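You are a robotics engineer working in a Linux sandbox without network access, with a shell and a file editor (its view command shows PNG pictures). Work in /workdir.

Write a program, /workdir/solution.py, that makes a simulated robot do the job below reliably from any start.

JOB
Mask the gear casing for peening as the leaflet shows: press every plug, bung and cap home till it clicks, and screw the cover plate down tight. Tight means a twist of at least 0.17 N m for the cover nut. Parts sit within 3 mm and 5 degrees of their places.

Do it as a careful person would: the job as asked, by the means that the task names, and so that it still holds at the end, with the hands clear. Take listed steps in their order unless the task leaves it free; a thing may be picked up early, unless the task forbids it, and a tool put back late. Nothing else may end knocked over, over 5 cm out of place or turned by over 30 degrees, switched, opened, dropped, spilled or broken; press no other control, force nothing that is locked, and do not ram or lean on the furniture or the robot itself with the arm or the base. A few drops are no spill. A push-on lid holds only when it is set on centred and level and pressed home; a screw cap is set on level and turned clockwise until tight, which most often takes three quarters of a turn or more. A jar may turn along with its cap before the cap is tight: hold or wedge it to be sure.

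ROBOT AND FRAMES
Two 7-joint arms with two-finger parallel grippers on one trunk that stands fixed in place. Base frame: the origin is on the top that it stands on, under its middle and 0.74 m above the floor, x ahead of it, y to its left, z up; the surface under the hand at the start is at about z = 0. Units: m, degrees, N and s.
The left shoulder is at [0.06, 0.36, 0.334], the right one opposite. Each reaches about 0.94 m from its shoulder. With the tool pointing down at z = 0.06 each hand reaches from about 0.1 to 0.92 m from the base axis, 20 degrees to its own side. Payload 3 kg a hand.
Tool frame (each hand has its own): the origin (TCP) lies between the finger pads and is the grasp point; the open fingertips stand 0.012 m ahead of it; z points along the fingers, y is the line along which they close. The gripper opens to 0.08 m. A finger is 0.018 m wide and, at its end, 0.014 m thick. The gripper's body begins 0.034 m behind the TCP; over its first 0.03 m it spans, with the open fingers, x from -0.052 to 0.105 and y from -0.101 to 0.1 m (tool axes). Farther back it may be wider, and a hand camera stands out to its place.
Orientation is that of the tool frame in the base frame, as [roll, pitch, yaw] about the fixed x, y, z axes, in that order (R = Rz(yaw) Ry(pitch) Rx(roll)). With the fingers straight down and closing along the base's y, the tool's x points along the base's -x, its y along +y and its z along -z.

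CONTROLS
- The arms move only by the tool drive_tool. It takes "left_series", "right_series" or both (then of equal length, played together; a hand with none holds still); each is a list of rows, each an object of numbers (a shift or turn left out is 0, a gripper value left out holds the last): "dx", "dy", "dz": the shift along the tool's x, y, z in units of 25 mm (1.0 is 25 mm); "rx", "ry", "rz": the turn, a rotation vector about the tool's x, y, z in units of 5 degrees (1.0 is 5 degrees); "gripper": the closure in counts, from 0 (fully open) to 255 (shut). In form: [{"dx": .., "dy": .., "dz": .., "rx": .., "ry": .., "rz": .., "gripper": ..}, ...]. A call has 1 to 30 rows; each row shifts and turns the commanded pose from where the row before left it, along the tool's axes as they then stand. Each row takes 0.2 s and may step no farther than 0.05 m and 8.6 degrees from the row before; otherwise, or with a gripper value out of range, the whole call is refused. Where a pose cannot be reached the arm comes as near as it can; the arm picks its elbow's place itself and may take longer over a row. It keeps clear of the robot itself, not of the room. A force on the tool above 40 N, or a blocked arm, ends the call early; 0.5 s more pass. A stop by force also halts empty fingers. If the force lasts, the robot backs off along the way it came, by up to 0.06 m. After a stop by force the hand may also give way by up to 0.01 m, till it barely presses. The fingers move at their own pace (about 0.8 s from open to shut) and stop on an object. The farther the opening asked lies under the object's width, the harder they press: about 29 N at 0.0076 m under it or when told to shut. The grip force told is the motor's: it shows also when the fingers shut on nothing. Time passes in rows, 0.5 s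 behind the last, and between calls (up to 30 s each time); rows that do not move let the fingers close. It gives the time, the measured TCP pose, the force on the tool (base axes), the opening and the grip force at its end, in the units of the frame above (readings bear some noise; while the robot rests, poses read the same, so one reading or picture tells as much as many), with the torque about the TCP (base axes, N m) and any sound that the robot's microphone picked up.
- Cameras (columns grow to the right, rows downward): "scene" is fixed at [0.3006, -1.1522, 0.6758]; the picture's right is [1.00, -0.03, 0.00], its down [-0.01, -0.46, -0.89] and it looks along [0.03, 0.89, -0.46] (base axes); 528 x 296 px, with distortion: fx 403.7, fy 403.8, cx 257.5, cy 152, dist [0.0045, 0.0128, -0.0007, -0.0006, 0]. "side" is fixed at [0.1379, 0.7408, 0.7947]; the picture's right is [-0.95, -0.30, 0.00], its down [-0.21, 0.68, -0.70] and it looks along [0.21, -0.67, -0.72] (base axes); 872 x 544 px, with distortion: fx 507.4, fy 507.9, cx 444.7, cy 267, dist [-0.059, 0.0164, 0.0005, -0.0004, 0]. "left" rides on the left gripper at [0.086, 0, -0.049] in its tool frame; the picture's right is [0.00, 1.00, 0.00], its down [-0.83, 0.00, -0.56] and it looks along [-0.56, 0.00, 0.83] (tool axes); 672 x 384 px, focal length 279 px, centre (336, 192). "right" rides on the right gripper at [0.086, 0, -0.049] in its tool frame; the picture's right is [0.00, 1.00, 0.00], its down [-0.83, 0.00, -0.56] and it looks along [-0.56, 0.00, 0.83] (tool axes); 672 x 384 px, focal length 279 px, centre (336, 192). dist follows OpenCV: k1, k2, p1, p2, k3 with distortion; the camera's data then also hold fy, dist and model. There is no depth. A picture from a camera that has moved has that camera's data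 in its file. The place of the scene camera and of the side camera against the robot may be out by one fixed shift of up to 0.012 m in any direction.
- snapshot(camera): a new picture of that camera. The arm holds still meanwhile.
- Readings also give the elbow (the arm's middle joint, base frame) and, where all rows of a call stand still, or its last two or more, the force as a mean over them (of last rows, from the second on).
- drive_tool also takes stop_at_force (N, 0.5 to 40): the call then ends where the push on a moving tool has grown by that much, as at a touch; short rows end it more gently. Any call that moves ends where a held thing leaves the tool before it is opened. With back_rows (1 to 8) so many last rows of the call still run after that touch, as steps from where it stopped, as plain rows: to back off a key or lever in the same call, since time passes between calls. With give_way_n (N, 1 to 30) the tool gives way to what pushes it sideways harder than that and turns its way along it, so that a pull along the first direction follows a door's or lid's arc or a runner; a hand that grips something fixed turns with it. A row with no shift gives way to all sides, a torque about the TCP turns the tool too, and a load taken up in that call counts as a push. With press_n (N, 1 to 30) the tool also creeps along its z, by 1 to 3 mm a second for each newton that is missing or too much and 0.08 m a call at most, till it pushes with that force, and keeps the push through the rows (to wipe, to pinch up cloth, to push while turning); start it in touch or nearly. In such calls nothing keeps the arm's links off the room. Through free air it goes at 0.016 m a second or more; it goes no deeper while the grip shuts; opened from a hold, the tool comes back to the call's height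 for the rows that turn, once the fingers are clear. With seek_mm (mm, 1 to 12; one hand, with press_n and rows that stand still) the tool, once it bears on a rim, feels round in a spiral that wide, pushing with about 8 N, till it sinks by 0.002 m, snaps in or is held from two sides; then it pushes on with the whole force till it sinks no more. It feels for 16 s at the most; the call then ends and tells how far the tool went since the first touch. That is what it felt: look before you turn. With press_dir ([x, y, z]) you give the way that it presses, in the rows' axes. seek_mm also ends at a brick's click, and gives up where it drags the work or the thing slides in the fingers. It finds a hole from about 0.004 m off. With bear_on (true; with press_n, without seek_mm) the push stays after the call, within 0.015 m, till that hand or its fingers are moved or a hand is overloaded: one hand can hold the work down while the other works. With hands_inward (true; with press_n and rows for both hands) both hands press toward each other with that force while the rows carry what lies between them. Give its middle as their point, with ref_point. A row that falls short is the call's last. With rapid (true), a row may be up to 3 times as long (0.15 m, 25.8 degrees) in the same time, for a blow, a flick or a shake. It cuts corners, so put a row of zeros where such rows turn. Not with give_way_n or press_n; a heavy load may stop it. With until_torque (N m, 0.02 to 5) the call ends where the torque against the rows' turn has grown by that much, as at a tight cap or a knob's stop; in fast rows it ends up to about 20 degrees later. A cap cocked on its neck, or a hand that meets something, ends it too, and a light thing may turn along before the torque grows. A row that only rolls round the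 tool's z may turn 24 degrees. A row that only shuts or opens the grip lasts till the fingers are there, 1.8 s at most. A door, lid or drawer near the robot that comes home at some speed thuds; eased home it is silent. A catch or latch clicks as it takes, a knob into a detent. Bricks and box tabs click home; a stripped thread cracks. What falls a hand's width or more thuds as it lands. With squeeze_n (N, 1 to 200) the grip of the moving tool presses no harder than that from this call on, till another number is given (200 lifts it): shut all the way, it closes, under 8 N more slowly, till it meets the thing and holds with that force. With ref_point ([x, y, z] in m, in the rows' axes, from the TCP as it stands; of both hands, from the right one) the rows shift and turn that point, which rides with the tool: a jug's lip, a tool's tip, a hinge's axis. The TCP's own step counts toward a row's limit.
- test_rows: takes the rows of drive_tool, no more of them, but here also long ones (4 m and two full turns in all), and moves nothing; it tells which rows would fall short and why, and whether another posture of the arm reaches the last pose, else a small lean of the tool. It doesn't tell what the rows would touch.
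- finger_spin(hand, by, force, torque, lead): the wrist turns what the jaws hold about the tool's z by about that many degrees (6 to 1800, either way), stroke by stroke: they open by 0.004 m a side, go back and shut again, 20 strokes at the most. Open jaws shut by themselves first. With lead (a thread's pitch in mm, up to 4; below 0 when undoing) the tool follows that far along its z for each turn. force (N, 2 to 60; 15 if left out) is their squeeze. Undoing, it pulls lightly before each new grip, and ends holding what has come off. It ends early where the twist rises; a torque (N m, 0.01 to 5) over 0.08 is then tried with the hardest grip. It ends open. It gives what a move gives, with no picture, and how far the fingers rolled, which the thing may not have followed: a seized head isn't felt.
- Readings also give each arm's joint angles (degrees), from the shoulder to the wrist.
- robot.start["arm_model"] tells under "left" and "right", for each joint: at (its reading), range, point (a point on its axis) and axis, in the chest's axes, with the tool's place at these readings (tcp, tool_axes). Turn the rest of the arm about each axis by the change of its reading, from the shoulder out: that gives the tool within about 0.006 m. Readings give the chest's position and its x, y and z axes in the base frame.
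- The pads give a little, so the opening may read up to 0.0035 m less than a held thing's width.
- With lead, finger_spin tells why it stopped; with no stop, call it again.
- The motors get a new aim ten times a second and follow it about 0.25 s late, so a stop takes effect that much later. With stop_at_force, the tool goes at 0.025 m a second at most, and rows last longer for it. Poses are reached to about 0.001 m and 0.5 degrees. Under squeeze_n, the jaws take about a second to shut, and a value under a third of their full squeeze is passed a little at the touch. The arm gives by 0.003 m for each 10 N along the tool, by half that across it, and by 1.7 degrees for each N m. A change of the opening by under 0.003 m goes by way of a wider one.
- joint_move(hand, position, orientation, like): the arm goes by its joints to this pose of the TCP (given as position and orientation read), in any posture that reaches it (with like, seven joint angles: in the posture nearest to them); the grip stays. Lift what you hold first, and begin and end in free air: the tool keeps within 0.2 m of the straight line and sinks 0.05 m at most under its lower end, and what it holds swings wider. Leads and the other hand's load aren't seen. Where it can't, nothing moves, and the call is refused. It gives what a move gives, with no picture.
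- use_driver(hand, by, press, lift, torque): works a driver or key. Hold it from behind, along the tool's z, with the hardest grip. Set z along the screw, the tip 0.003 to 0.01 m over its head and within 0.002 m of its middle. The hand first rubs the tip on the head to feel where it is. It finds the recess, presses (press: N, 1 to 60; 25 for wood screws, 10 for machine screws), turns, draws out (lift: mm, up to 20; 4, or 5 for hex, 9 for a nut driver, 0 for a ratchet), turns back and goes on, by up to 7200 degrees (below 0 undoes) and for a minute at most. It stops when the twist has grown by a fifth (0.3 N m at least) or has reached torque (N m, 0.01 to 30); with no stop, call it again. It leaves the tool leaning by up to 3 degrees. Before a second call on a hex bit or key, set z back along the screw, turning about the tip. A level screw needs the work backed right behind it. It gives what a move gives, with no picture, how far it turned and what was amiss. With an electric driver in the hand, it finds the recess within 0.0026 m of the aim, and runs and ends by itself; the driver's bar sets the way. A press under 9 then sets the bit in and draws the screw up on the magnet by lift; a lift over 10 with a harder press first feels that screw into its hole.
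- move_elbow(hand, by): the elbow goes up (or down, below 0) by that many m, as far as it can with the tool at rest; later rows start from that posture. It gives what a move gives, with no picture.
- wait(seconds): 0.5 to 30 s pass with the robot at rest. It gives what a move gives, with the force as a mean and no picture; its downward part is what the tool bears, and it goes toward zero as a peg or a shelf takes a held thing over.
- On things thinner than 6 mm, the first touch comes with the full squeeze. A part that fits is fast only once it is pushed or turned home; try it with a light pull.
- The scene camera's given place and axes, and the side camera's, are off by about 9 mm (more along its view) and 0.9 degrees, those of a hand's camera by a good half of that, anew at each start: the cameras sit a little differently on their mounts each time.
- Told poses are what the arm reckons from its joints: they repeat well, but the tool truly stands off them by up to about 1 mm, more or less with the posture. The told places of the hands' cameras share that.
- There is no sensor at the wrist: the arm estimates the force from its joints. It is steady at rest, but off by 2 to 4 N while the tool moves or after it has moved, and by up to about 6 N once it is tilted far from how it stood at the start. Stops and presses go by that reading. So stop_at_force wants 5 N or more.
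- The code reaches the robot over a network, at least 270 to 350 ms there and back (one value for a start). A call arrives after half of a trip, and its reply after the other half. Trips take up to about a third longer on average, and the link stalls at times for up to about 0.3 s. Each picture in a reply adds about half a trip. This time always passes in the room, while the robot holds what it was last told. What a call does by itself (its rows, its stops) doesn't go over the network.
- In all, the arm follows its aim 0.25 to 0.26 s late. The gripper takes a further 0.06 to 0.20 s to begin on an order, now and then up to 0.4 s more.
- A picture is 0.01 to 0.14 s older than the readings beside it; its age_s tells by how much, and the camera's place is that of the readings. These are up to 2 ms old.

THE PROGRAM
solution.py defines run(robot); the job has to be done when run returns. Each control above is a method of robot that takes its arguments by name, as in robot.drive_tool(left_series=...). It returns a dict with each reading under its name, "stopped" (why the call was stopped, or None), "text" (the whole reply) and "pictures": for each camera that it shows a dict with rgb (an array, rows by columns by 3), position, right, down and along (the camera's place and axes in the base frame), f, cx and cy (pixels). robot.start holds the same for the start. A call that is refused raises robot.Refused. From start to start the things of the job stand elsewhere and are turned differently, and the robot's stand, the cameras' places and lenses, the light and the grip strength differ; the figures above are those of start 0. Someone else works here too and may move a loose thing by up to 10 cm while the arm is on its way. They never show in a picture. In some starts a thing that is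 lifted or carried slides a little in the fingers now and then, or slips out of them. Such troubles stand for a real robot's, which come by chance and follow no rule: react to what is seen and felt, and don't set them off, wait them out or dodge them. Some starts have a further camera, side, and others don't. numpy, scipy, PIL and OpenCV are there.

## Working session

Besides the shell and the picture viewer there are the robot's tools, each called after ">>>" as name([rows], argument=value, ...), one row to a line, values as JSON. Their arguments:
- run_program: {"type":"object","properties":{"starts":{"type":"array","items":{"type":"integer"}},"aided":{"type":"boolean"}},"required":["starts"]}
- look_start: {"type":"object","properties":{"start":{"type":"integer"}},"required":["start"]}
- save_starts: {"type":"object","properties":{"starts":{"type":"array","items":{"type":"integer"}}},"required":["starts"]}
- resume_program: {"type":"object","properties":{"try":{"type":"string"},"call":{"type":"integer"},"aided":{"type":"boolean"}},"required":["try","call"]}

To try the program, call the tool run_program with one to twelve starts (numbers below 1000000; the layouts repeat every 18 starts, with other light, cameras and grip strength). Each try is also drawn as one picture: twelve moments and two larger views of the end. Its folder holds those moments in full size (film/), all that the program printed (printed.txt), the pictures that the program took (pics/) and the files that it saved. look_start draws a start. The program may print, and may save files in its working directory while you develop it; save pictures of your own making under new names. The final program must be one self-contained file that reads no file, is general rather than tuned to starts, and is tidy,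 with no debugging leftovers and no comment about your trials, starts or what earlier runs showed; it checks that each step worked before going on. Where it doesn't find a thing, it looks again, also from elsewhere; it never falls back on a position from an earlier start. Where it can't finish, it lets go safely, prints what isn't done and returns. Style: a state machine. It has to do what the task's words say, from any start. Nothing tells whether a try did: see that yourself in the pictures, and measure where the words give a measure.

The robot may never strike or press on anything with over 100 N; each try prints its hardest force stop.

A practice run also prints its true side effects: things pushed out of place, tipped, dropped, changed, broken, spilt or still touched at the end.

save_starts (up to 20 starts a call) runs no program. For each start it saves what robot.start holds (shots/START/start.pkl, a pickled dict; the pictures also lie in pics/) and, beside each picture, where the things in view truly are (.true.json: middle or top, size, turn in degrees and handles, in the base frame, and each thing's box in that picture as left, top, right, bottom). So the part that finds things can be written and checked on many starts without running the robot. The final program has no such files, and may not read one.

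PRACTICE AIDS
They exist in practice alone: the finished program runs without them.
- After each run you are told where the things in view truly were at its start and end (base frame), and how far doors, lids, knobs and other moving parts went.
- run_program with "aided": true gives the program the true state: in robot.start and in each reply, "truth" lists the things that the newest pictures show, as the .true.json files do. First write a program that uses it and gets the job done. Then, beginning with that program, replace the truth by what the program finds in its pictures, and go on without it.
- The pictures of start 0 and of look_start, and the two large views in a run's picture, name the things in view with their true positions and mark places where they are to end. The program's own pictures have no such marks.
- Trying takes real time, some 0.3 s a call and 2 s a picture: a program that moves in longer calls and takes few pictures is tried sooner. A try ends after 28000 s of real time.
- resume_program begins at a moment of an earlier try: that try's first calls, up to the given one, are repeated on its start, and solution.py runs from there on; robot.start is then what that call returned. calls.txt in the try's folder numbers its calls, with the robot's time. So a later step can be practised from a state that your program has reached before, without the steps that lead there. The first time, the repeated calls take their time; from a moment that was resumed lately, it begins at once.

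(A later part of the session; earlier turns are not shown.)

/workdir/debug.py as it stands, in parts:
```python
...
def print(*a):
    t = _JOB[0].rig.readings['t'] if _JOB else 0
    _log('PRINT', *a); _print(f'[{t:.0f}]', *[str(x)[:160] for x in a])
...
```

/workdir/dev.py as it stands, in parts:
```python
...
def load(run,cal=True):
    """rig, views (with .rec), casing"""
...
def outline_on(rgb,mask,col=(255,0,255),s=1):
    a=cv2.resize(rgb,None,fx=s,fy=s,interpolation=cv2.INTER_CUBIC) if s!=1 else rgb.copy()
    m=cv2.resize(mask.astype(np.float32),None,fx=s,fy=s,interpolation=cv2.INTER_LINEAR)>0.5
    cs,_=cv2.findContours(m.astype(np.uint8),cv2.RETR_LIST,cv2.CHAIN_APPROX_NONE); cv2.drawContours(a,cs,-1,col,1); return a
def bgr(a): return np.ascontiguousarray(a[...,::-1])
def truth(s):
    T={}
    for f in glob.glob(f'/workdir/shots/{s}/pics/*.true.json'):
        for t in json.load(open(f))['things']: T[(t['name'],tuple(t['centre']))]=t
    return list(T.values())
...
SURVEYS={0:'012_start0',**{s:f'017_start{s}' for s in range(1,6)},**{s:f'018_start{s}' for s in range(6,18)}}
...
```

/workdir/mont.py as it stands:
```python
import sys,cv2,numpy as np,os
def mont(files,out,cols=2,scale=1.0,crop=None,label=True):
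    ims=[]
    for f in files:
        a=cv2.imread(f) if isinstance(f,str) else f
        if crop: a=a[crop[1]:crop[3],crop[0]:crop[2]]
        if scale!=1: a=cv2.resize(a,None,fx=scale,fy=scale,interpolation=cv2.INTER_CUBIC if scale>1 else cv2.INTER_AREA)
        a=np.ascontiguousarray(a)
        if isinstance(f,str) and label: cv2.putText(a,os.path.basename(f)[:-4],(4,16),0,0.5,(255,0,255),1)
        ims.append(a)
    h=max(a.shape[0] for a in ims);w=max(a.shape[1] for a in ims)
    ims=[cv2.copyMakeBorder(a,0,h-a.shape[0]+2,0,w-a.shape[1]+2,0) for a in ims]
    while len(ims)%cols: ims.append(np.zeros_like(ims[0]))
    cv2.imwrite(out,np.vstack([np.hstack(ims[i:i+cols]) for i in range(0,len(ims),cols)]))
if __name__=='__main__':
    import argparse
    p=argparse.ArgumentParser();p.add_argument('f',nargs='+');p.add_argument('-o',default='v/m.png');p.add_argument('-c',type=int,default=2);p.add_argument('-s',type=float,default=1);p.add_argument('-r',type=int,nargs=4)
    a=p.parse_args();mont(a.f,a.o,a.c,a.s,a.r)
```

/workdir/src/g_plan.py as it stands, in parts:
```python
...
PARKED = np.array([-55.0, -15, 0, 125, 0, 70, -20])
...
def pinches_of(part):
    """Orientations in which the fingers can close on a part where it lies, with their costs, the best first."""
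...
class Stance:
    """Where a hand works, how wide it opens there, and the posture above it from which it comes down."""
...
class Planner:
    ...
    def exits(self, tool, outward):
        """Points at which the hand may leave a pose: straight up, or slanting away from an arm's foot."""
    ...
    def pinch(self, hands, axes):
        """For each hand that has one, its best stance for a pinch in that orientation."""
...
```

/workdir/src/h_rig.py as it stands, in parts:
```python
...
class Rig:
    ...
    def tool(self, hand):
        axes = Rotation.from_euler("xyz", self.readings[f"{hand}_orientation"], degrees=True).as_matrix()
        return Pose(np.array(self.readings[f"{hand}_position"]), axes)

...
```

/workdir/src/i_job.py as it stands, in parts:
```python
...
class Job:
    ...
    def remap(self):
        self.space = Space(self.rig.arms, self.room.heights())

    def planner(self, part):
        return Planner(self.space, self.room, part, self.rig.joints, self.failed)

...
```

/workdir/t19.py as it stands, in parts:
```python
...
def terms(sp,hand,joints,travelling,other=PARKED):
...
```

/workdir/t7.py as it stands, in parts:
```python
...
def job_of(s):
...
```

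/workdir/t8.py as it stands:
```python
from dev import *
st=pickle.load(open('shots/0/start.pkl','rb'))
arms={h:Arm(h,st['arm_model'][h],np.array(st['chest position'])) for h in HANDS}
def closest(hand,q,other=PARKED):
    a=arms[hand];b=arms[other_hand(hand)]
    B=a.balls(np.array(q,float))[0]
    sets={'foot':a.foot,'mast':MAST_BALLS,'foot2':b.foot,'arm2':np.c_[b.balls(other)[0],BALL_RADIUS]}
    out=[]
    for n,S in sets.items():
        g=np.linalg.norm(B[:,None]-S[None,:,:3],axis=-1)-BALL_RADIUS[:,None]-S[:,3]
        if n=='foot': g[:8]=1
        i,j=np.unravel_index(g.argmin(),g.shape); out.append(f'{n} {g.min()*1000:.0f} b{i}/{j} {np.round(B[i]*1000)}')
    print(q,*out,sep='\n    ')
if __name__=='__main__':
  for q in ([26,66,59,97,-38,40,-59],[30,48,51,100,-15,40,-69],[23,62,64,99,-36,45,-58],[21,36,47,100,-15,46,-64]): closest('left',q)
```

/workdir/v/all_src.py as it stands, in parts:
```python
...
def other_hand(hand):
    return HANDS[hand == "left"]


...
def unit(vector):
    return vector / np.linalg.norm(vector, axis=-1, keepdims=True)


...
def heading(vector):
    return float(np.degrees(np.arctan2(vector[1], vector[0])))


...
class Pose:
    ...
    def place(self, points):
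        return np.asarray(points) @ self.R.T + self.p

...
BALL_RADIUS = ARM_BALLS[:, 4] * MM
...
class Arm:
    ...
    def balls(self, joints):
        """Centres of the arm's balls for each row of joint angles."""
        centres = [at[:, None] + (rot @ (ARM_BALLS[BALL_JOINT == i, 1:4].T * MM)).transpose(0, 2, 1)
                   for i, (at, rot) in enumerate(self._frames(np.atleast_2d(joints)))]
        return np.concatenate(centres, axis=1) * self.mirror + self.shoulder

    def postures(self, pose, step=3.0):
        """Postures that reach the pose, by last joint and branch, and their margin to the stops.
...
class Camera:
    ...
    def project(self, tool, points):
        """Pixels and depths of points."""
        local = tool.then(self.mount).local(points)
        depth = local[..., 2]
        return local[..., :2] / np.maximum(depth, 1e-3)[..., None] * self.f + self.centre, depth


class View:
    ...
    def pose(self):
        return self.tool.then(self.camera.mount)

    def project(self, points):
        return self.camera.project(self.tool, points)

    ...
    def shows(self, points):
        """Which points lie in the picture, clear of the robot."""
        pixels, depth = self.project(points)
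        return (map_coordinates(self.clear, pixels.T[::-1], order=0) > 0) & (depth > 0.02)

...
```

```bash
cd /workdir && cat > t20.py <<'EOF'
from t7 import *
exec(open('t19.py').read().split('for s,xy')[0].split('\n',1)[1])
J=job_of(5); r=J.room
p=min(r.loose,key=lambda p:np.linalg.norm(p.pose.p[:2]*1000-(170,263))); r.loose=[p]; J.remap(); P=J.planner(p)
st=P.stance
def fake(hand,tool,level,width):
    s=st(hand,tool,level,width)
    if hand=='left':
        out=unit((tool.p-J.rig.arms['left'].shoulder)*[1,1,0])
        print(np.round(tool.p*1000),heading(-tool.R[:,0]),s.cost,np.round(np.array(P.exits(tool,out))*1000).tolist())
        for pt,tr in [(tool.p,False)]+[(np.r_[tool.p[:2],z]+out*w,True) for z in (.12,.15) for w in (.05,.1)]:
            q,m=J.rig.arms[hand].postures(Pose(pt,tool.R)); q=q[m>5]
            T=terms(J.space,hand,q,tr) if len(q) else np.zeros((0,4)); ok=T.min(1)>0
            print('   ',np.round(pt*1000),len(q),ok.sum(),np.round(q[ok][::max(1,ok.sum()//3)]).astype(int).tolist())
    return s
P.stance=fake
for c,tilt,ax in pinches_of(p): P.pinch(['left'],ax)
EOF
export OMP_NUM_THREADS=1 OPENBLAS_NUM_THREADS=1; python3 t20.py | head -30
```

```text
[186. 263.  19.] 150.0 inf [[186.0, 263.0, 150.0], [186.0, 263.0, 210.0], [186.0, 263.0, 280.0], [226.0, 232.0, 150.0], [265.0, 202.0, 150.0]]
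    [186. 263.  19.] 20 20 [[1, 16, 14, 169, -141, 6, -54], [16, 17, 6, 167, -152, 3, -36], [57, 17, -5, 166, 154, 3, 48], [71, 16, -12, 168, 143, 6, 66]]
    [226. 232. 120.] 40 40 [[127, 20, -104, 164, -136, -28, -48], [-56, 12, 104, 161, 151, -24, 45], [-49, -12, 76, 161, -151, -24, -30], [128, -19, -76, 164, 136, -28, 63]]
    [265. 202. 120.] 19 19 [[104, 14, -76, 153, -148, -28, -30], [-22, 11, 67, 151, 156, -26, 36], [-80, -12, 109, 152, -154, -27, -24], [151, -14, -104, 152, 149, -27, 45]]
    [226. 232. 150.] 0 0 []
    [265. 202. 150.] 0 0 []
[184. 261.  18.] 150.0 inf [[184.0, 261.0, 150.0], [184.0, 261.0, 210.0], [184.0, 261.0, 280.0], [223.0, 229.0, 150.0], [262.0, 198.0, 150.0]]
    [184. 261.  18.] 19 19 [[4, 17, 13, 169, -142, 6, -51], [18, 17, 5, 166, -154, 3, -33], [59, 17, -5, 166, 153, 3, 51], [74, 17, -14, 169, 142, 6, 69]]
    [223. 229. 120.] 38 38 [[129, 19, -104, 164, -138, -27, -45], [-55, 11, 104, 161, 152, -24, 45], [-48, -12, 76, 162, -150, -24, -30], [128, -17, -76, 163, 140, -27, 60]]
    [262. 198. 120.] 19 19 [[106, 15, -77, 153, -147, -28, -30], [-23, 12, 70, 152, 155, -26, 39], [-78, -13, 108, 152, -153, -27, -24], [151, -15, -103, 153, 147, -28, 48]]
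    [223. 229. 150.] 0 0 []
    [262. 198. 150.] 0 0 []
[189. 261.  19.] 150.0 inf [[189.0, 261.0, 150.0], [189.0, 261.0, 210.0], [189.0, 261.0, 280.0], [229.0, 231.0, 150.0], [268.0, 200.0, 150.0]]
    [189. 261.  19.] 22 22 [[-1, 17, 15, 169, -139, 7, -57], [17, 17, 5, 166, -152, 3, -36], [58, 17, -5, 166, 152, 3, 51], [76, 17, -15, 169, 139, 7, 72]]
    [229. 231. 120.] 36 36 [[126, 18, -102, 163, -138, -27, -45], [-54, 12, 102, 161, 151, -24, 45], [-51, -11, 79, 160, -153, -24, -27]]
    [268. 200. 120.] 19 19 [[103, 15, -74, 152, -148, -28, -30], [-21, 11, 66, 151, 156, -26, 36], [-81, -12, 111, 151, -154, -27, -24], [152, -15, -106, 152, 148, -28, 45]]
    [229. 231. 150.] 0 0 []
    [268. 200. 150.] 0 0 []
[186. 262.  19.] 140.0 inf [[186.0, 262.0, 150.0], [186.0, 262.0, 210.0], [186.0, 262.0, 280.0], [225.0, 232.0, 150.0], [265.0, 201.0, 150.0]]
    [186. 262.  19.] 19 19 [[2, 16, 14, 169, -142, 6, -63], [17, 17, 5, 166, -153, 3, -45], [58, 17, -5, 166, 154, 3, 39], [72, 16, -13, 169, 143, 6, 57]]
    [225. 232. 120.] 38 38 [[128, 19, -104, 164, -137, -28, -57], [-56, 11, 104, 161, 153, -24, 33], [-49, -13, 76, 162, -149, -25, -42], [127, -17, -76, 163, 141, -27, 48]]
    [265. 201. 120.] 19 19 [[106, 15, -78, 153, -146, -28, -42], [-23, 11, 68, 151, 156, -26, 27], [-78, -13, 107, 152, -152, -27, -36], [151, -15, -104, 153, 148, -28, 36]]
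    [225. 232. 150.] 0 0 []
    [265. 201. 150.] 0 0 []
[183. 260.  18.] 140.0 inf [[183.0, 260.0, 150.0], [183.0, 260.0, 210.0], [183.0, 260.0, 280.0], [222.0, 228.0, 150.0], [261.0, 196.0, 150.0]]
    [183. 260.  18.] 19 19 [[5, 17, 13, 169, -143, 6, -60], [19, 17, 5, 166, -154, 3, -42], [60, 17, -6, 166, 153, 4, 42], [75, 17, -14, 169, 142, 6, 60]]
    [222. 228. 120.] 38 38 [[129, 18, -104, 164, -138, -27, -54], [-55, 12, 104, 161, 151, -24, 36], [-47, -12, 76, 161, -150, -24, -39], [129, -18, -76, 163, 139, -27, 51]]
    [261. 196. 120.] 19 19 [[106, 15, -76, 153, -148, -28, -39], [-23, 12, 70, 152, 154, -27, 30], [-78, -12, 109, 152, -153, -27, -33], [151, -15, -102, 153, 146, -28, 39]]
    [222. 228. 150.] 0 0 []
    [261. 196. 150.] 0 0 []
```

```bash
cd /workdir && cat > t20.py <<'EOF'
from t7 import *
exec(open('t19.py').read().split('for s,xy')[0].split('\n',1)[1])
for s,xy,hand in ((5,(170,263),'right'),(5,(218,268),'right'),(9,(213,296),'right'),(3,(222,296),'right'),(0,(178,-322),'left'),(12,(135,-264),'left'),(5,(202,340),'right')):
  J=job_of(s); r=J.room
  p=min(r.loose,key=lambda p:np.linalg.norm(p.pose.p[:2]*1000-xy)); r.loose=[p]; J.remap(); P=J.planner(p)
  seen=[]
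  def fake(h,tool,level,width): seen.append(tool); return Stance(0,tool,0,None)
  P.stance=fake
  for c,tilt,ax in pinches_of(p):
    if len(seen)<8: P.pinch([hand],ax)
  print(s,xy)
  for tool in seen[:8:2]:
    out=unit((tool.p-J.rig.arms[other_hand(hand)].shoulder)*[1,1,0]); line=f'  yaw{heading(-tool.R[:,0]):.0f} tilt{np.degrees(tool.R[2,0]):.0f}'
    for q1 in (-20,-55,-90,-120,-150):
        o=PARKED.copy();o[0]=q1;v=[]
        for pt,tr in [(tool.p,False)]+[(np.r_[tool.p[:2],.15]+out*w,True) for w in (0,.05)]:
            q,m=J.rig.arms[hand].postures(Pose(pt,tool.R)); q=q[m>5]
            v.append(round(terms(J.space,hand,q,tr,o).min(1).max()*1000) if len(q) else None)
        line+=f' | {q1}: {v}'
    print(line)
EOF
export OMP_NUM_THREADS=1 OPENBLAS_NUM_THREADS=1; python3 t20.py
```

```text
5 (170, 263)
  yaw150 tilt0 | -20: [-5, -28, 20] | -55: [-19, -45, 5] | -90: [-1, -23, 25] | -120: [29, 0, 44] | -150: [25, 10, 44]
5 (218, 268)
  yaw10 tilt0 | -20: [15, -2, 39] | -55: [-4, -24, 26] | -90: [9, -15, 29] | -120: [35, 9, 39] | -150: [35, 15, 39]
  yaw180 tilt0 | -20: [25, 10, 38] | -55: [5, -13, 37] | -90: [15, -2, 38] | -120: [35, 26, 38] | -150: [35, 37, 38]
  yaw180 tilt10 | -20: [-11, -31, 18] | -55: [-22, -49, 0] | -90: [-5, -28, 18] | -120: [23, -11, 37] | -150: [13, 1, 39]
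  yaw180 tilt0 | -20: [16, -2, 38] | -55: [-8, -28, 21] | -90: [-2, -20, 30] | -120: [24, 6, 38] | -150: [39, 20, 38]
9 (213, 296)
  yaw150 tilt0 | -20: [6, -7, 40] | -55: [-20, -36, 14] | -90: [-15, -30, 19] | -120: [12, -1, 41] | -150: [35, 13, 41]
  yaw160 tilt0 | -20: [7, -7, 41] | -55: [-18, -36, 14] | -90: [-13, -30, 19] | -120: [13, -1, 41] | -150: [35, 13, 41]
  yaw170 tilt0 | -20: [11, -7, 38] | -55: [-14, -36, 14] | -90: [-9, -30, 19] | -120: [16, -1, 40] | -150: [35, 13, 40]
  yaw180 tilt0 | -20: [12, -3, 40] | -55: [-13, -32, 17] | -90: [-9, -27, 22] | -120: [17, 2, 40] | -150: [38, 16, 40]
3 (222, 296)
  yaw20 tilt0 | -20: [20, 8, 48] | -55: [-8, -20, 29] | -90: [-6, -18, 25] | -120: [19, -1, 44] | -150: [34, 15, 49]
  yaw120 tilt0 | -20: [17, -6, 38] | -55: [-10, -26, 20] | -90: [-6, -22, 27] | -120: [20, 6, 49] | -150: [31, 21, 49]
  yaw130 tilt0 | -20: [13, -3, 39] | -55: [-14, -29, 20] | -90: [-11, -25, 24] | -120: [15, 3, 50] | -150: [35, 18, 50]
  yaw140 tilt0 | -20: [11, 1, 41] | -55: [-16, -29, 20] | -90: [-13, -26, 24] | -120: [13, 3, 49] | -150: [40, 18, 49]
0 (178, -322)
  yaw-170 tilt-24 | -20: [48, 29, 57] | -55: [42, 8, 53] | -90: [59, 6, 51] | -120: [60, 28, 57] | -150: [60, 36, 57]
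  yaw-170 tilt-29 | -20: [55, 33, 48] | -55: [47, 16, 48] | -90: [67, 14, 48] | -120: [67, 33, 48] | -150: [67, 33, 48]
  yaw-160 tilt-29 | -20: [67, 34, 48] | -55: [64, 14, 48] | -90: [67, 16, 48] | -120: [67, 34, 48] | -150: [67, 34, 48]
  yaw-140 tilt-29 | -20: [64, 29, 48] | -55: [64, 12, 48] | -90: [64, 20, 48] | -120: [64, 32, 48] | -150: [64, 32, 48]
12 (135, -264)
  yaw-150 tilt-29 | -20: [51, 20, 48] | -55: [51, 12, 48] | -90: [51, 31, 48] | -120: [51, 31, 48] | -150: [51, 31, 48]
  yaw-97 tilt-29 | -20: [46, 11, 40] | -55: [52, 18, 40] | -90: [52, 28, 40] | -120: [49, 28, 40] | -150: [46, 23, 40]
  yaw-153 tilt-29 | -20: [46, 21, 48] | -55: [46, 15, 48] | -90: [46, 31, 48] | -120: [46, 31, 48] | -150: [46, 31, 48]
  yaw60 tilt47 | -20: [0, -10, 24] | -55: [0, -11, 24] | -90: [0, 14, 51] | -120: [0, 20, 58] | -150: [0, 5, 53]
5 (202, 340)
  yaw-150 tilt-10 | -20: [-9, -24, 12] | -55: [-21, -38, -8] | -90: [-3, -27, 5] | -120: [8, -13, 29] | -150: [18, 18, 44]
  yaw170 tilt-10 | -20: [10, -9, 26] | -55: [4, -16, 12] | -90: [0, -22, 28] | -120: [19, -2, 46] | -150: [39, 31, 50]
  yaw140 tilt-10 | -20: [30, -3, 35] | -55: [5, -18, 26] | -90: [3, -21, 28] | -120: [26, 4, 50] | -150: [35, 28, 50]
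  yaw-160 tilt-15 | -20: [-5, -13, 29] | -55: [-20, -30, 8] | -90: [-4, -12, 19] | -120: [26, 3, 43] | -150: [27, 23, 50]
```

```bash
cd /workdir && python3 - <<'EOF'
from t8 import *
for q in ([-55,-15,0,125,0,70,-20],[-140,15,85,125,0,70,-20],[-140,14,80,115,-15,62,-20]):
    q=np.array(q,float);a=arms['right'];t=a.tool(q);B=a.balls(q)[0]
    print(q,t.p*1000,t.R[:,2],'ext',(B-BALL_RADIUS[:,None]).min(0)*1000,(B+BALL_RADIUS[:,None]).max(0)*1000)
EOF
sed -i 's/^PARKED = .*/PARKED = np.array([-140.0, 14, 80, 115, -15, 62, -20])     # the shoulder is turned to leave room by the foot/' src/g_plan.py
export OMP_NUM_THREADS=1 OPENBLAS_NUM_THREADS=1; timeout 570 python3 t7.py 5 9 3 14 0 12
```

```text
[-55. -15.   0. 125.   0.  70. -20.] [ 332.53 -749.17  399.67] [ 0. -0. -1.] ext [ -57.6 -840.6  110.9] [ 405.54 -255.46  763.05]
[-140.   15.   85.  125.    0.   70.  -20.] [ 345.87 -739.06  265.79] [ 0.04  0.37 -0.93] ext [ -55.67 -876.14  110.9 ] [ 412.7  -246.01  708.46]
[-140.   14.   80.  115.  -15.   62.  -20.] [ 308.82 -870.91  331.22] [ 0.02 -0.02 -1.  ] ext [ -60.28 -962.26  110.9 ] [ 378.52 -246.01  723.13]
start 5 70s worst 16s done 17 LEFT []
   wide plug   [472. 351.  10.] t101 l RELAY [540. 430.  12.] t101 c7.1 1.5 0.3 th67 o8.3 z24.1 w28 lean35 roll0 skew-14 [1, 1] 9.3s
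   wide plug   [540. 430.  12.] t101 l  c7.3 1.5 0.9 th70 o10.5 z28.7 w10 lean31 roll0 skew0 [1, 1] 0.3s
   small plug  [218. 268.  11.] t109 r RELAY [ 420. -370.    8.] t96 c10.4 3.9 0.8 th109 o11.8 z11.8 w20 lean0 roll0 skew15 [2, 1] 16.1s
   small plug  [ 420. -370.    8.] t 96 l  c8.6 1.8 1.8 th70 o10.5 z28.7 w18 lean26 roll0 skew0 [2, 2] 0.5s
   small plug  [170. 263.   7.] t 96 r RELAY [ 420. -370.    8.] t96 c16.2 5.0 1.4 th96 o10.0 z-0.0 w46 lean0 roll0 skew46 [3, 1] 10.9s
   small plug  [ 420. -370.    8.] t 96 r  c8.4 1.5 1.8 th70 o10.5 z28.7 w18 lean26 roll0 skew0 [1, 1] 0.4s
start 9 31s worst 4s done 17 LEFT []
   small plug  [213. 296.  16.] t  1 r  c6.3 3.9 0.6 th0 o0.0 z36.2 w8 lean1 roll0 skew0 [3, 1] 1.7s
start 3 31s worst 10s done 17 LEFT []
start 14 47s worst 17s done 17 LEFT []
   wide plug   [260. 433.  28.] t  0 l  c3.7 1.1 0.5 th42 o0.0 z30.2 w18 lean42 roll0 skew0 [1, 1] 12.3s
   small plug  [209. 228.   8.] t 98 r RELAY [ 420. -370.    8.] t96 c10.2 1.1 2.7 th93 o7.5 z18.7 w24 lean5 roll0 skew15 [1, 2] 16.5s
   small plug  [ 420. -370.    8.] t 96 l  c8.6 2.3 2.1 th70 o9.0 z28.7 w10 lean26 roll0 skew0 [2, 2] 0.5s
start 0 31s worst 9s done 17 LEFT []
   wide plug   [394. 454.  13.] t 73 l  c7.7 3.2 0.7 th70 o7.5 z28.7 w8 lean15 roll-14 skew0 [1, 1] 0.4s
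start 12 35s worst 14s done 17 LEFT []
   stud cap    [ 135. -264.   11.] t  0 l  c10.0 4.2 1.4 th28 o10.5 z22.6 w8 lean28 roll-0 skew-0 [2, 3] 1.1s
   stud cap    [ 182. -183.    8.] t 86 l RELAY [420. 530.   8.] t90 c7.4 1.6 1.7 th86 o6.2 z13.0 w19 lean0 roll0 skew11 [1, 2] 14.0s
   stud cap    [420. 530.   8.] t 90 l  c7.5 0.7 3.1 th56 o9.0 z15.1 w18 lean34 roll-0 skew-0 [1, 2] 0.4s
   small plug  [324. 430.   8.] t 97 l  c7.1 2.1 0.7 th49 o10.5 z28.7 w14 lean48 roll-0 skew0 [2, 1] 0.6s
```

```bash
cd /workdir && python3 - <<'EOF'
from t8 import *
for q in ([-140,10,85,118,-10,55,-20],[-140,8,88,115,-8,55,-20],[-140,8,90,120,-8,55,-20]):
    q=np.array(q,float);a=arms['right'];t=a.tool(q);B=a.balls(q)[0]
    print(q,t.p*1000,t.R[:,2],'ext',(B-BALL_RADIUS[:,None]).min(0)*1000,(B+BALL_RADIUS[:,None]).max(0)*1000)
EOF
cat > t21.py <<'EOF'
from dev import *
ims=[]
for s,p in ((12,(235,-370,11)),(8,None)):
    rig,V,c=load(SURVEYS[s]); vs=V[-14:]+V.first
    p=np.array(p)/1000 if p else np.array([t for t in truth(s) if t['name']=='cover nut'][0]['centre'])
    vs=[v for v in vs if v.shows(p[None])[0]]
    vs.sort(key=lambda v:np.linalg.norm(v.pose.p-p))
    for v in vs[:5]:
        u,w=np.rint(v.project(p)[0]).astype(int); sl=np.s_[max(w-22,0):w+22,max(u-22,0):u+22]
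        ims.append(outline_on(bgr(v.rgb)[sl],v.masks['gold'][sl],s=5))
rig,V,c=load('015_start0')
for i,r in enumerate(V.recs):
    if r.get('held',[0])[0]=='cover nut':
        v=V[i]; p=v.tool.place(r['held'][1]); u,w=np.rint(v.project(p)[0]).astype(int); sl=np.s_[w-55:w+55,u-55:u+55]
        ims.append(outline_on(bgr(v.rgb)[sl],v.masks['gold'][sl],s=2))
mont(ims,'v/m.png',5)
EOF
python3 t21.py
```

```text
[-140.   10.   85.  118.  -10.   55.  -20.] [ 370.99 -842.94  336.84] [ 0.09 -0.08 -0.99] ext [ -45.61 -931.8   110.9 ] [ 431.63 -246.01  727.38]
[-140.    8.   88.  115.   -8.   55.  -20.] [ 405.26 -837.47  369.3 ] [ 0.12 -0.12 -0.98] ext [ -45.61 -924.75  110.9 ] [ 461.28 -246.01  737.67]
[-140.    8.   90.  120.   -8.   55.  -20.] [ 409.38 -801.43  329.52] [ 0.08 -0.05 -1.  ] ext [ -45.61 -894.36  110.9 ] [ 466.   -246.01  728.11]
```

View /workdir/v/m.png

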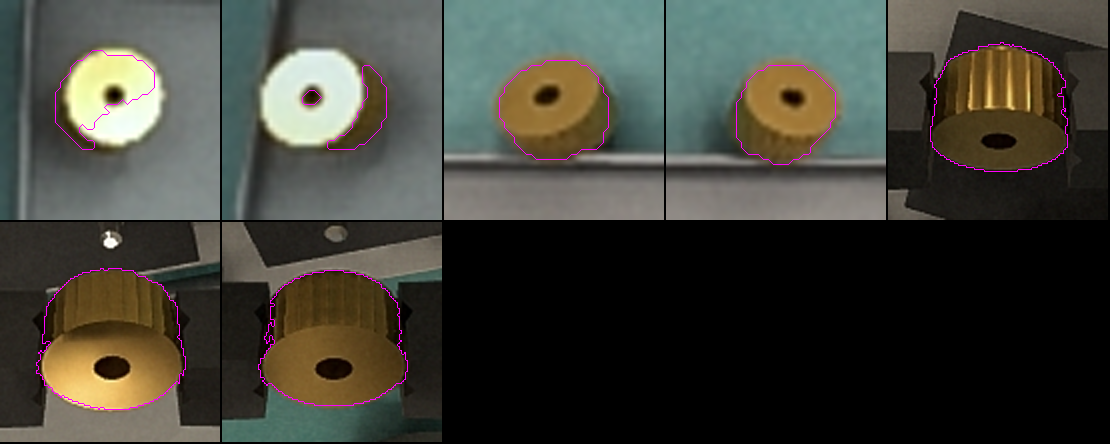

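```bash
cd /workdir && sed -i 's/^PARKED = .*/PARKED = np.array([-140.0, 9, 86, 120, -9, 58, -20])      # the shoulder is turned to leave room by the foot/' src/g_plan.py; grep -n "nut" runs/015_start0/log.txt | cut -c1-200 | head -40
```

```text
44:    cover nut [ 454.8 -244.6   11.5] t0 n7 
52:    cover nut [ 160.7 -150.1    7.7] t1 n4 
107:    cover nut [ 454.7 -244.7   11.7] t0 n5 
110:    cover nut [ 160.6 -149.8    7.8] t0 n3 
166:    cover nut [ 454.8 -244.5   11.5] t0 n5 
169:    cover nut [ 163.1 -145.3   11.9] t79 n3 
197:EXAMINE cover nut
203:    cover nut [ 159.7 -149.1   12.5] t66 n2 
205:EXAMINE cover nut
211:    cover nut [ 160.5 -149.3   11.4] t64 n4 
213:  plan left cover nut [ 160.5 -149.3   11.4] t64 -> [305.3 -24.1  79.4] cost 5.2 1.5 0.6 th56 o1.5 z15.4 w18 cpu 0.8
214:APPROACH cover nut
218:  plan left cover nut [ 160.8 -149.3   10.6] t63 -> [305.3 -24.1  79.4] cost 4.9 1.0 0.9 th56 o1.5 z15.4 w18 cpu 0.4
219:GRIP cover nut
224:CARRY cover nut
231:SET cover nut
235:RELEASE cover nut
238:    shows_at ('cover nut', np.False_)
239:PRINT The cover nut didn't stay on its seat.
275:    cover nut [ 454.9 -244.6   11.6] t0 n5 
278:    cover nut [309.7 -31.   83.3] t80 n6 
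280:EXAMINE cover nut
287:    cover nut [309.8 -31.3  84.2] t69 n7 
289:  plan left cover nut [309.8 -31.3  84.2] t69 -> [374.3 -24.2  79.4] cost 2.5 1.0 0.2 th0 o0.0 z15.4 w18 cpu 0.3
290:APPROACH cover nut
295:  plan left cover nut [309.6 -31.1  84.7] t68 -> [374.3 -24.2  79.4] cost 2.4 0.7 0.4 th0 o0.0 z15.4 w18 cpu 0.4
296:GRIP cover nut
301:CARRY cover nut
308:SET cover nut
312:RELEASE cover nut
315:    shows_at ('cover nut', np.True_)
317:  plan left cover nut [ 454.9 -244.6   11.6] t0 -> [305.3 -24.1  79.4] cost 3.4 0.7 0.5 th0 o0.0 z13.9 w18 cpu 0.7
318:APPROACH cover nut
322:  plan left cover nut [ 454.9 -244.8   11.5] t1 -> [305.3 -24.1  79.4] cost 2.4 0.6 0.6 th0 o0.0 z13.9 w18 cpu 0.2
323:GRIP cover nut
328:CARRY cover nut
334:SET cover nut
336:RELEASE cover nut
339:    shows_at ('cover nut', np.True_)
341:TIGHTEN cover nut
```

```bash
cd /workdir && ls && wc -l src/* && cat build.sh && cat debug.py
```

```text
all.txt
ba.npy
ba.py
base.py
build.sh
debug.py
dev.py
e1.py
e2.py
e3.py
e4.py
ed.py
exp.py
extra_grip.py
extra_test.py
mkexp.sh
mont.py
pics
runs
shots
show.py
solution.py
src
start0
t1.py
t10.py
t11.py
t12.py
t13.py
t14.py
t15.py
t16.py
t17.py
t18.py
t19.py
t2.py
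t20.py
t21.py
t3.py
t4.py
t5.py
t6.py
t7.py
t8.py
t9.py
t_arm.py
tri.py
v
   117 src/a_geo.py
   105 src/b_arm.py
   119 src/c_things.py
   316 src/d_camera.py
   190 src/e_shapes.py
   369 src/f_room.py
   366 src/g_plan.py
   148 src/h_rig.py
   440 src/i_job.py
  2170 total
#!/bin/bash
# build.sh            final program;  build.sh dev [stop states]   with logging
cd /workdir
if [ "$1" = dev ]; then (cat src/*.py; echo "_STOP='$2'.split()"; cat debug.py; cat extra.py 2>/dev/null) > solution.py; else cat src/*.py > solution.py; fi
python3 -c "import ast;ast.parse(open('solution.py').read())" && python3 -m pyflakes solution.py 2>/dev/null; wc -l solution.py


# ======================= development harness (not part of the final program)
import pickle as _pickle, time as _time, traceback as _tb
np.set_printoptions(suppress=True, precision=1, linewidth=200)
_L = []
_VIEWS = []
_JOB = []
def _log(*a):
    _L.append(' '.join(str(x) for x in a))
def _flush():
    open('log.txt', 'w').write('\n'.join(_L) + '\n')
    _pickle.dump(_VIEWS, open('views.pkl', 'wb'))
_print = print
def print(*a):
    t = _JOB[0].rig.readings['t'] if _JOB else 0
    _log('PRINT', *a); _print(f'[{t:.0f}]', *[str(x)[:160] for x in a])
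_call = Rig.call
_N = [0]
def _mm(v): return np.array(v) * 1000
def _TGT(self, h, k, control):
    return np.array(k['position']) if control == 'joint_move' else reduce(Pose.then, map(step_of, k[h + '_series']), self.aims[h]).p
def _wrapcall(self, control, **k):
    h = k.get('hand') or k.get('camera') or ('left' if 'left_series' in k else 'right' if 'right_series' in k else None)
    try:
        r = _call(self, control, **k)
    except Halted as e:
        _log('   REFUSED', control, h, str(e)[:300]); raise
    _N[0] += 1
    if self.readings['t'] > (260 if _STOP else 1500): _print('WATCHDOG'); raise SystemError
    R = self.readings
    if control == 'snapshot':
        _VIEWS.append(dict(n=_N[0], hand=h, state=_JOB[1], picture={a: b for a, b in r['pictures'][h].items() if a != 'rgb'},
                           readings={a: b for a, b in R.items() if a not in ('pictures', 'arm_model', 'text')}))
        _log(f'  {_N[0]} snapshot {h}')
    elif control != 'wait':
        extra = [l.replace('; the commanded pose is now the measured one', '').replace('stopped in row', 'STOP').replace(' hand)', ')').replace('tool went since the first touch', 'went')[:150] for l in r['text'].split('\n') if l and not l.startswith(('left_', 'right_', 'chest', 't:', 'left joints', 'right joints', 'stops so far'))]
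        opts = {a: (round(b, 2) if isinstance(b, float) else b) for a, b in k.items() if a not in ('hand', 'position', 'orientation', 'like', 'left_series', 'right_series', 'press_dir')}
        n = len(k.get(h + '_series', [])) if h else 0
        drift = ''
        if control == 'joint_move': drift = 'd%.0f' % abs(np.array(k['like']) - R[h + '_joint angles']).max()
        _log(f"  {_N[0]} t{R['t']:.1f} {control[:5]}{n or ''} {h[0]}", _mm(R[h + '_position']), 'q', np.round(R[h + '_joint angles']).astype(int), drift,
             'F', np.array(R[h + '_ft_force']), 'g%.1f/%.0f' % (R[h + '_gripper_width'] * 1000, R[h + '_gripper_force']), 'e', _mm(R[h + '_position'] - _TGT(self, h, k, control)), opts or '', *extra)
    return r
Rig.call = _wrapcall
def _wrapstate(name):
    f = getattr(Job, name)
    def g(self):
        _JOB[:] = [self, name]
        if name in _STOP: raise SystemError
        _log(name.upper(), self.part.kind.name if self.part and name not in ('choose', 'search') else '')
        t = _time.process_time(); s = f(self)
        if name in ('survey', 'search', 'examine'):
            _log('  casing', _mm(self.room.casing.p), round(heading(self.room.casing.R[:, 0]), 2))
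            for p in self.room.loose:
                if name != 'examine' or np.linalg.norm(p.pose.p - self.part.pose.p) < 0.11:
                    _log('   ', p.kind.name, _mm(p.pose.p), 't%.0f n%d' % (p.tilt, len(p.sights)), '%.1f' % p.proof if p.proof else '')
        if name == 'survey':
            _pickle.dump(dict(casing=(self.room.casing.p, self.room.casing.R), mounts={h: (c.mount.p, c.mount.R) for h, c in self.rig.cameras.items()}), open('cal.pkl', 'wb'))
        if name in ('choose', 'approach') and self.plan and s in (State.APPROACH, State.GRIP):
            pl = self.plan; gr = pl.part.pose.inverse().then(pl.pick.tool)
            _log('  plan', pl.hand, pl.part.kind.name, _mm(pl.part.pose.p), 't%.0f' % pl.part.tilt, '->', _mm(pl.target.p), 'cost %.1f %.1f %.1f' % (pl.cost, pl.pick.cost, pl.place.cost),
                 'th%.0f o%.1f z%.1f w%.0f' % (angle_between(-gr.R[:, 2], UP), np.hypot(*gr.p[:2]) * 1000, (gr.p[2] + pl.part.kind.length / 2) * 1000, (pl.pick.opening - pl.part.kind.width) * 1000), 'cpu %.1f' % (_time.process_time() - t))
        if name in ('grip', 'carry') and self.held is not None:
            _log('  held', _mm(self.held.p), 'lean %.1f %.1f' % (np.degrees(np.arctan2(self.held.R[0, 2], -self.held.R[2, 2])), np.degrees(self.held.R[1, 2])), 'shift' if name == 'carry' else '', _mm(self.shift) if name == 'carry' and self.plan.seat else '')
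            if name == 'carry': _VIEWS[-1]['held'] = (self.part.kind.name, self.held.p, self.held.R)
        return s
    setattr(Job, name, g)
for _s in State:
    if _s is not State.DONE: _wrapstate(_s.name.lower())
def _spy(owner, name, fmt):
    f = getattr(owner, name) if owner else globals()[name]
    def g(*a, **k):
        r = f(*a, **k); _log('   ', name, fmt(a, r)); return r
    if owner: setattr(owner, name, g)
    else: globals()[name] = g
_spy(Job, 'stroke', lambda a, r: (round(r[0]), r[1], a[0].rig.readings[a[0].hand + '_torque'][2]))
_spy(None, 'calibrate', lambda a, r: r[1])
_spy(Room, 'in_hand', lambda a, r: r is not None)
_spy(Room, 'shows_at', lambda a, r: (a[2].name, r))
def run(robot):
    try:
        _pickle.dump({a: b for a, b in dict(robot.start).items() if a != 'truth'}, open('start.pkl', 'wb'))
        Job(robot).run()
    except SystemError:
        pass
    except Exception:
        _log(_tb.format_exc()); _print(_tb.format_exc()[-900:])
    finally:
        _flush()
```

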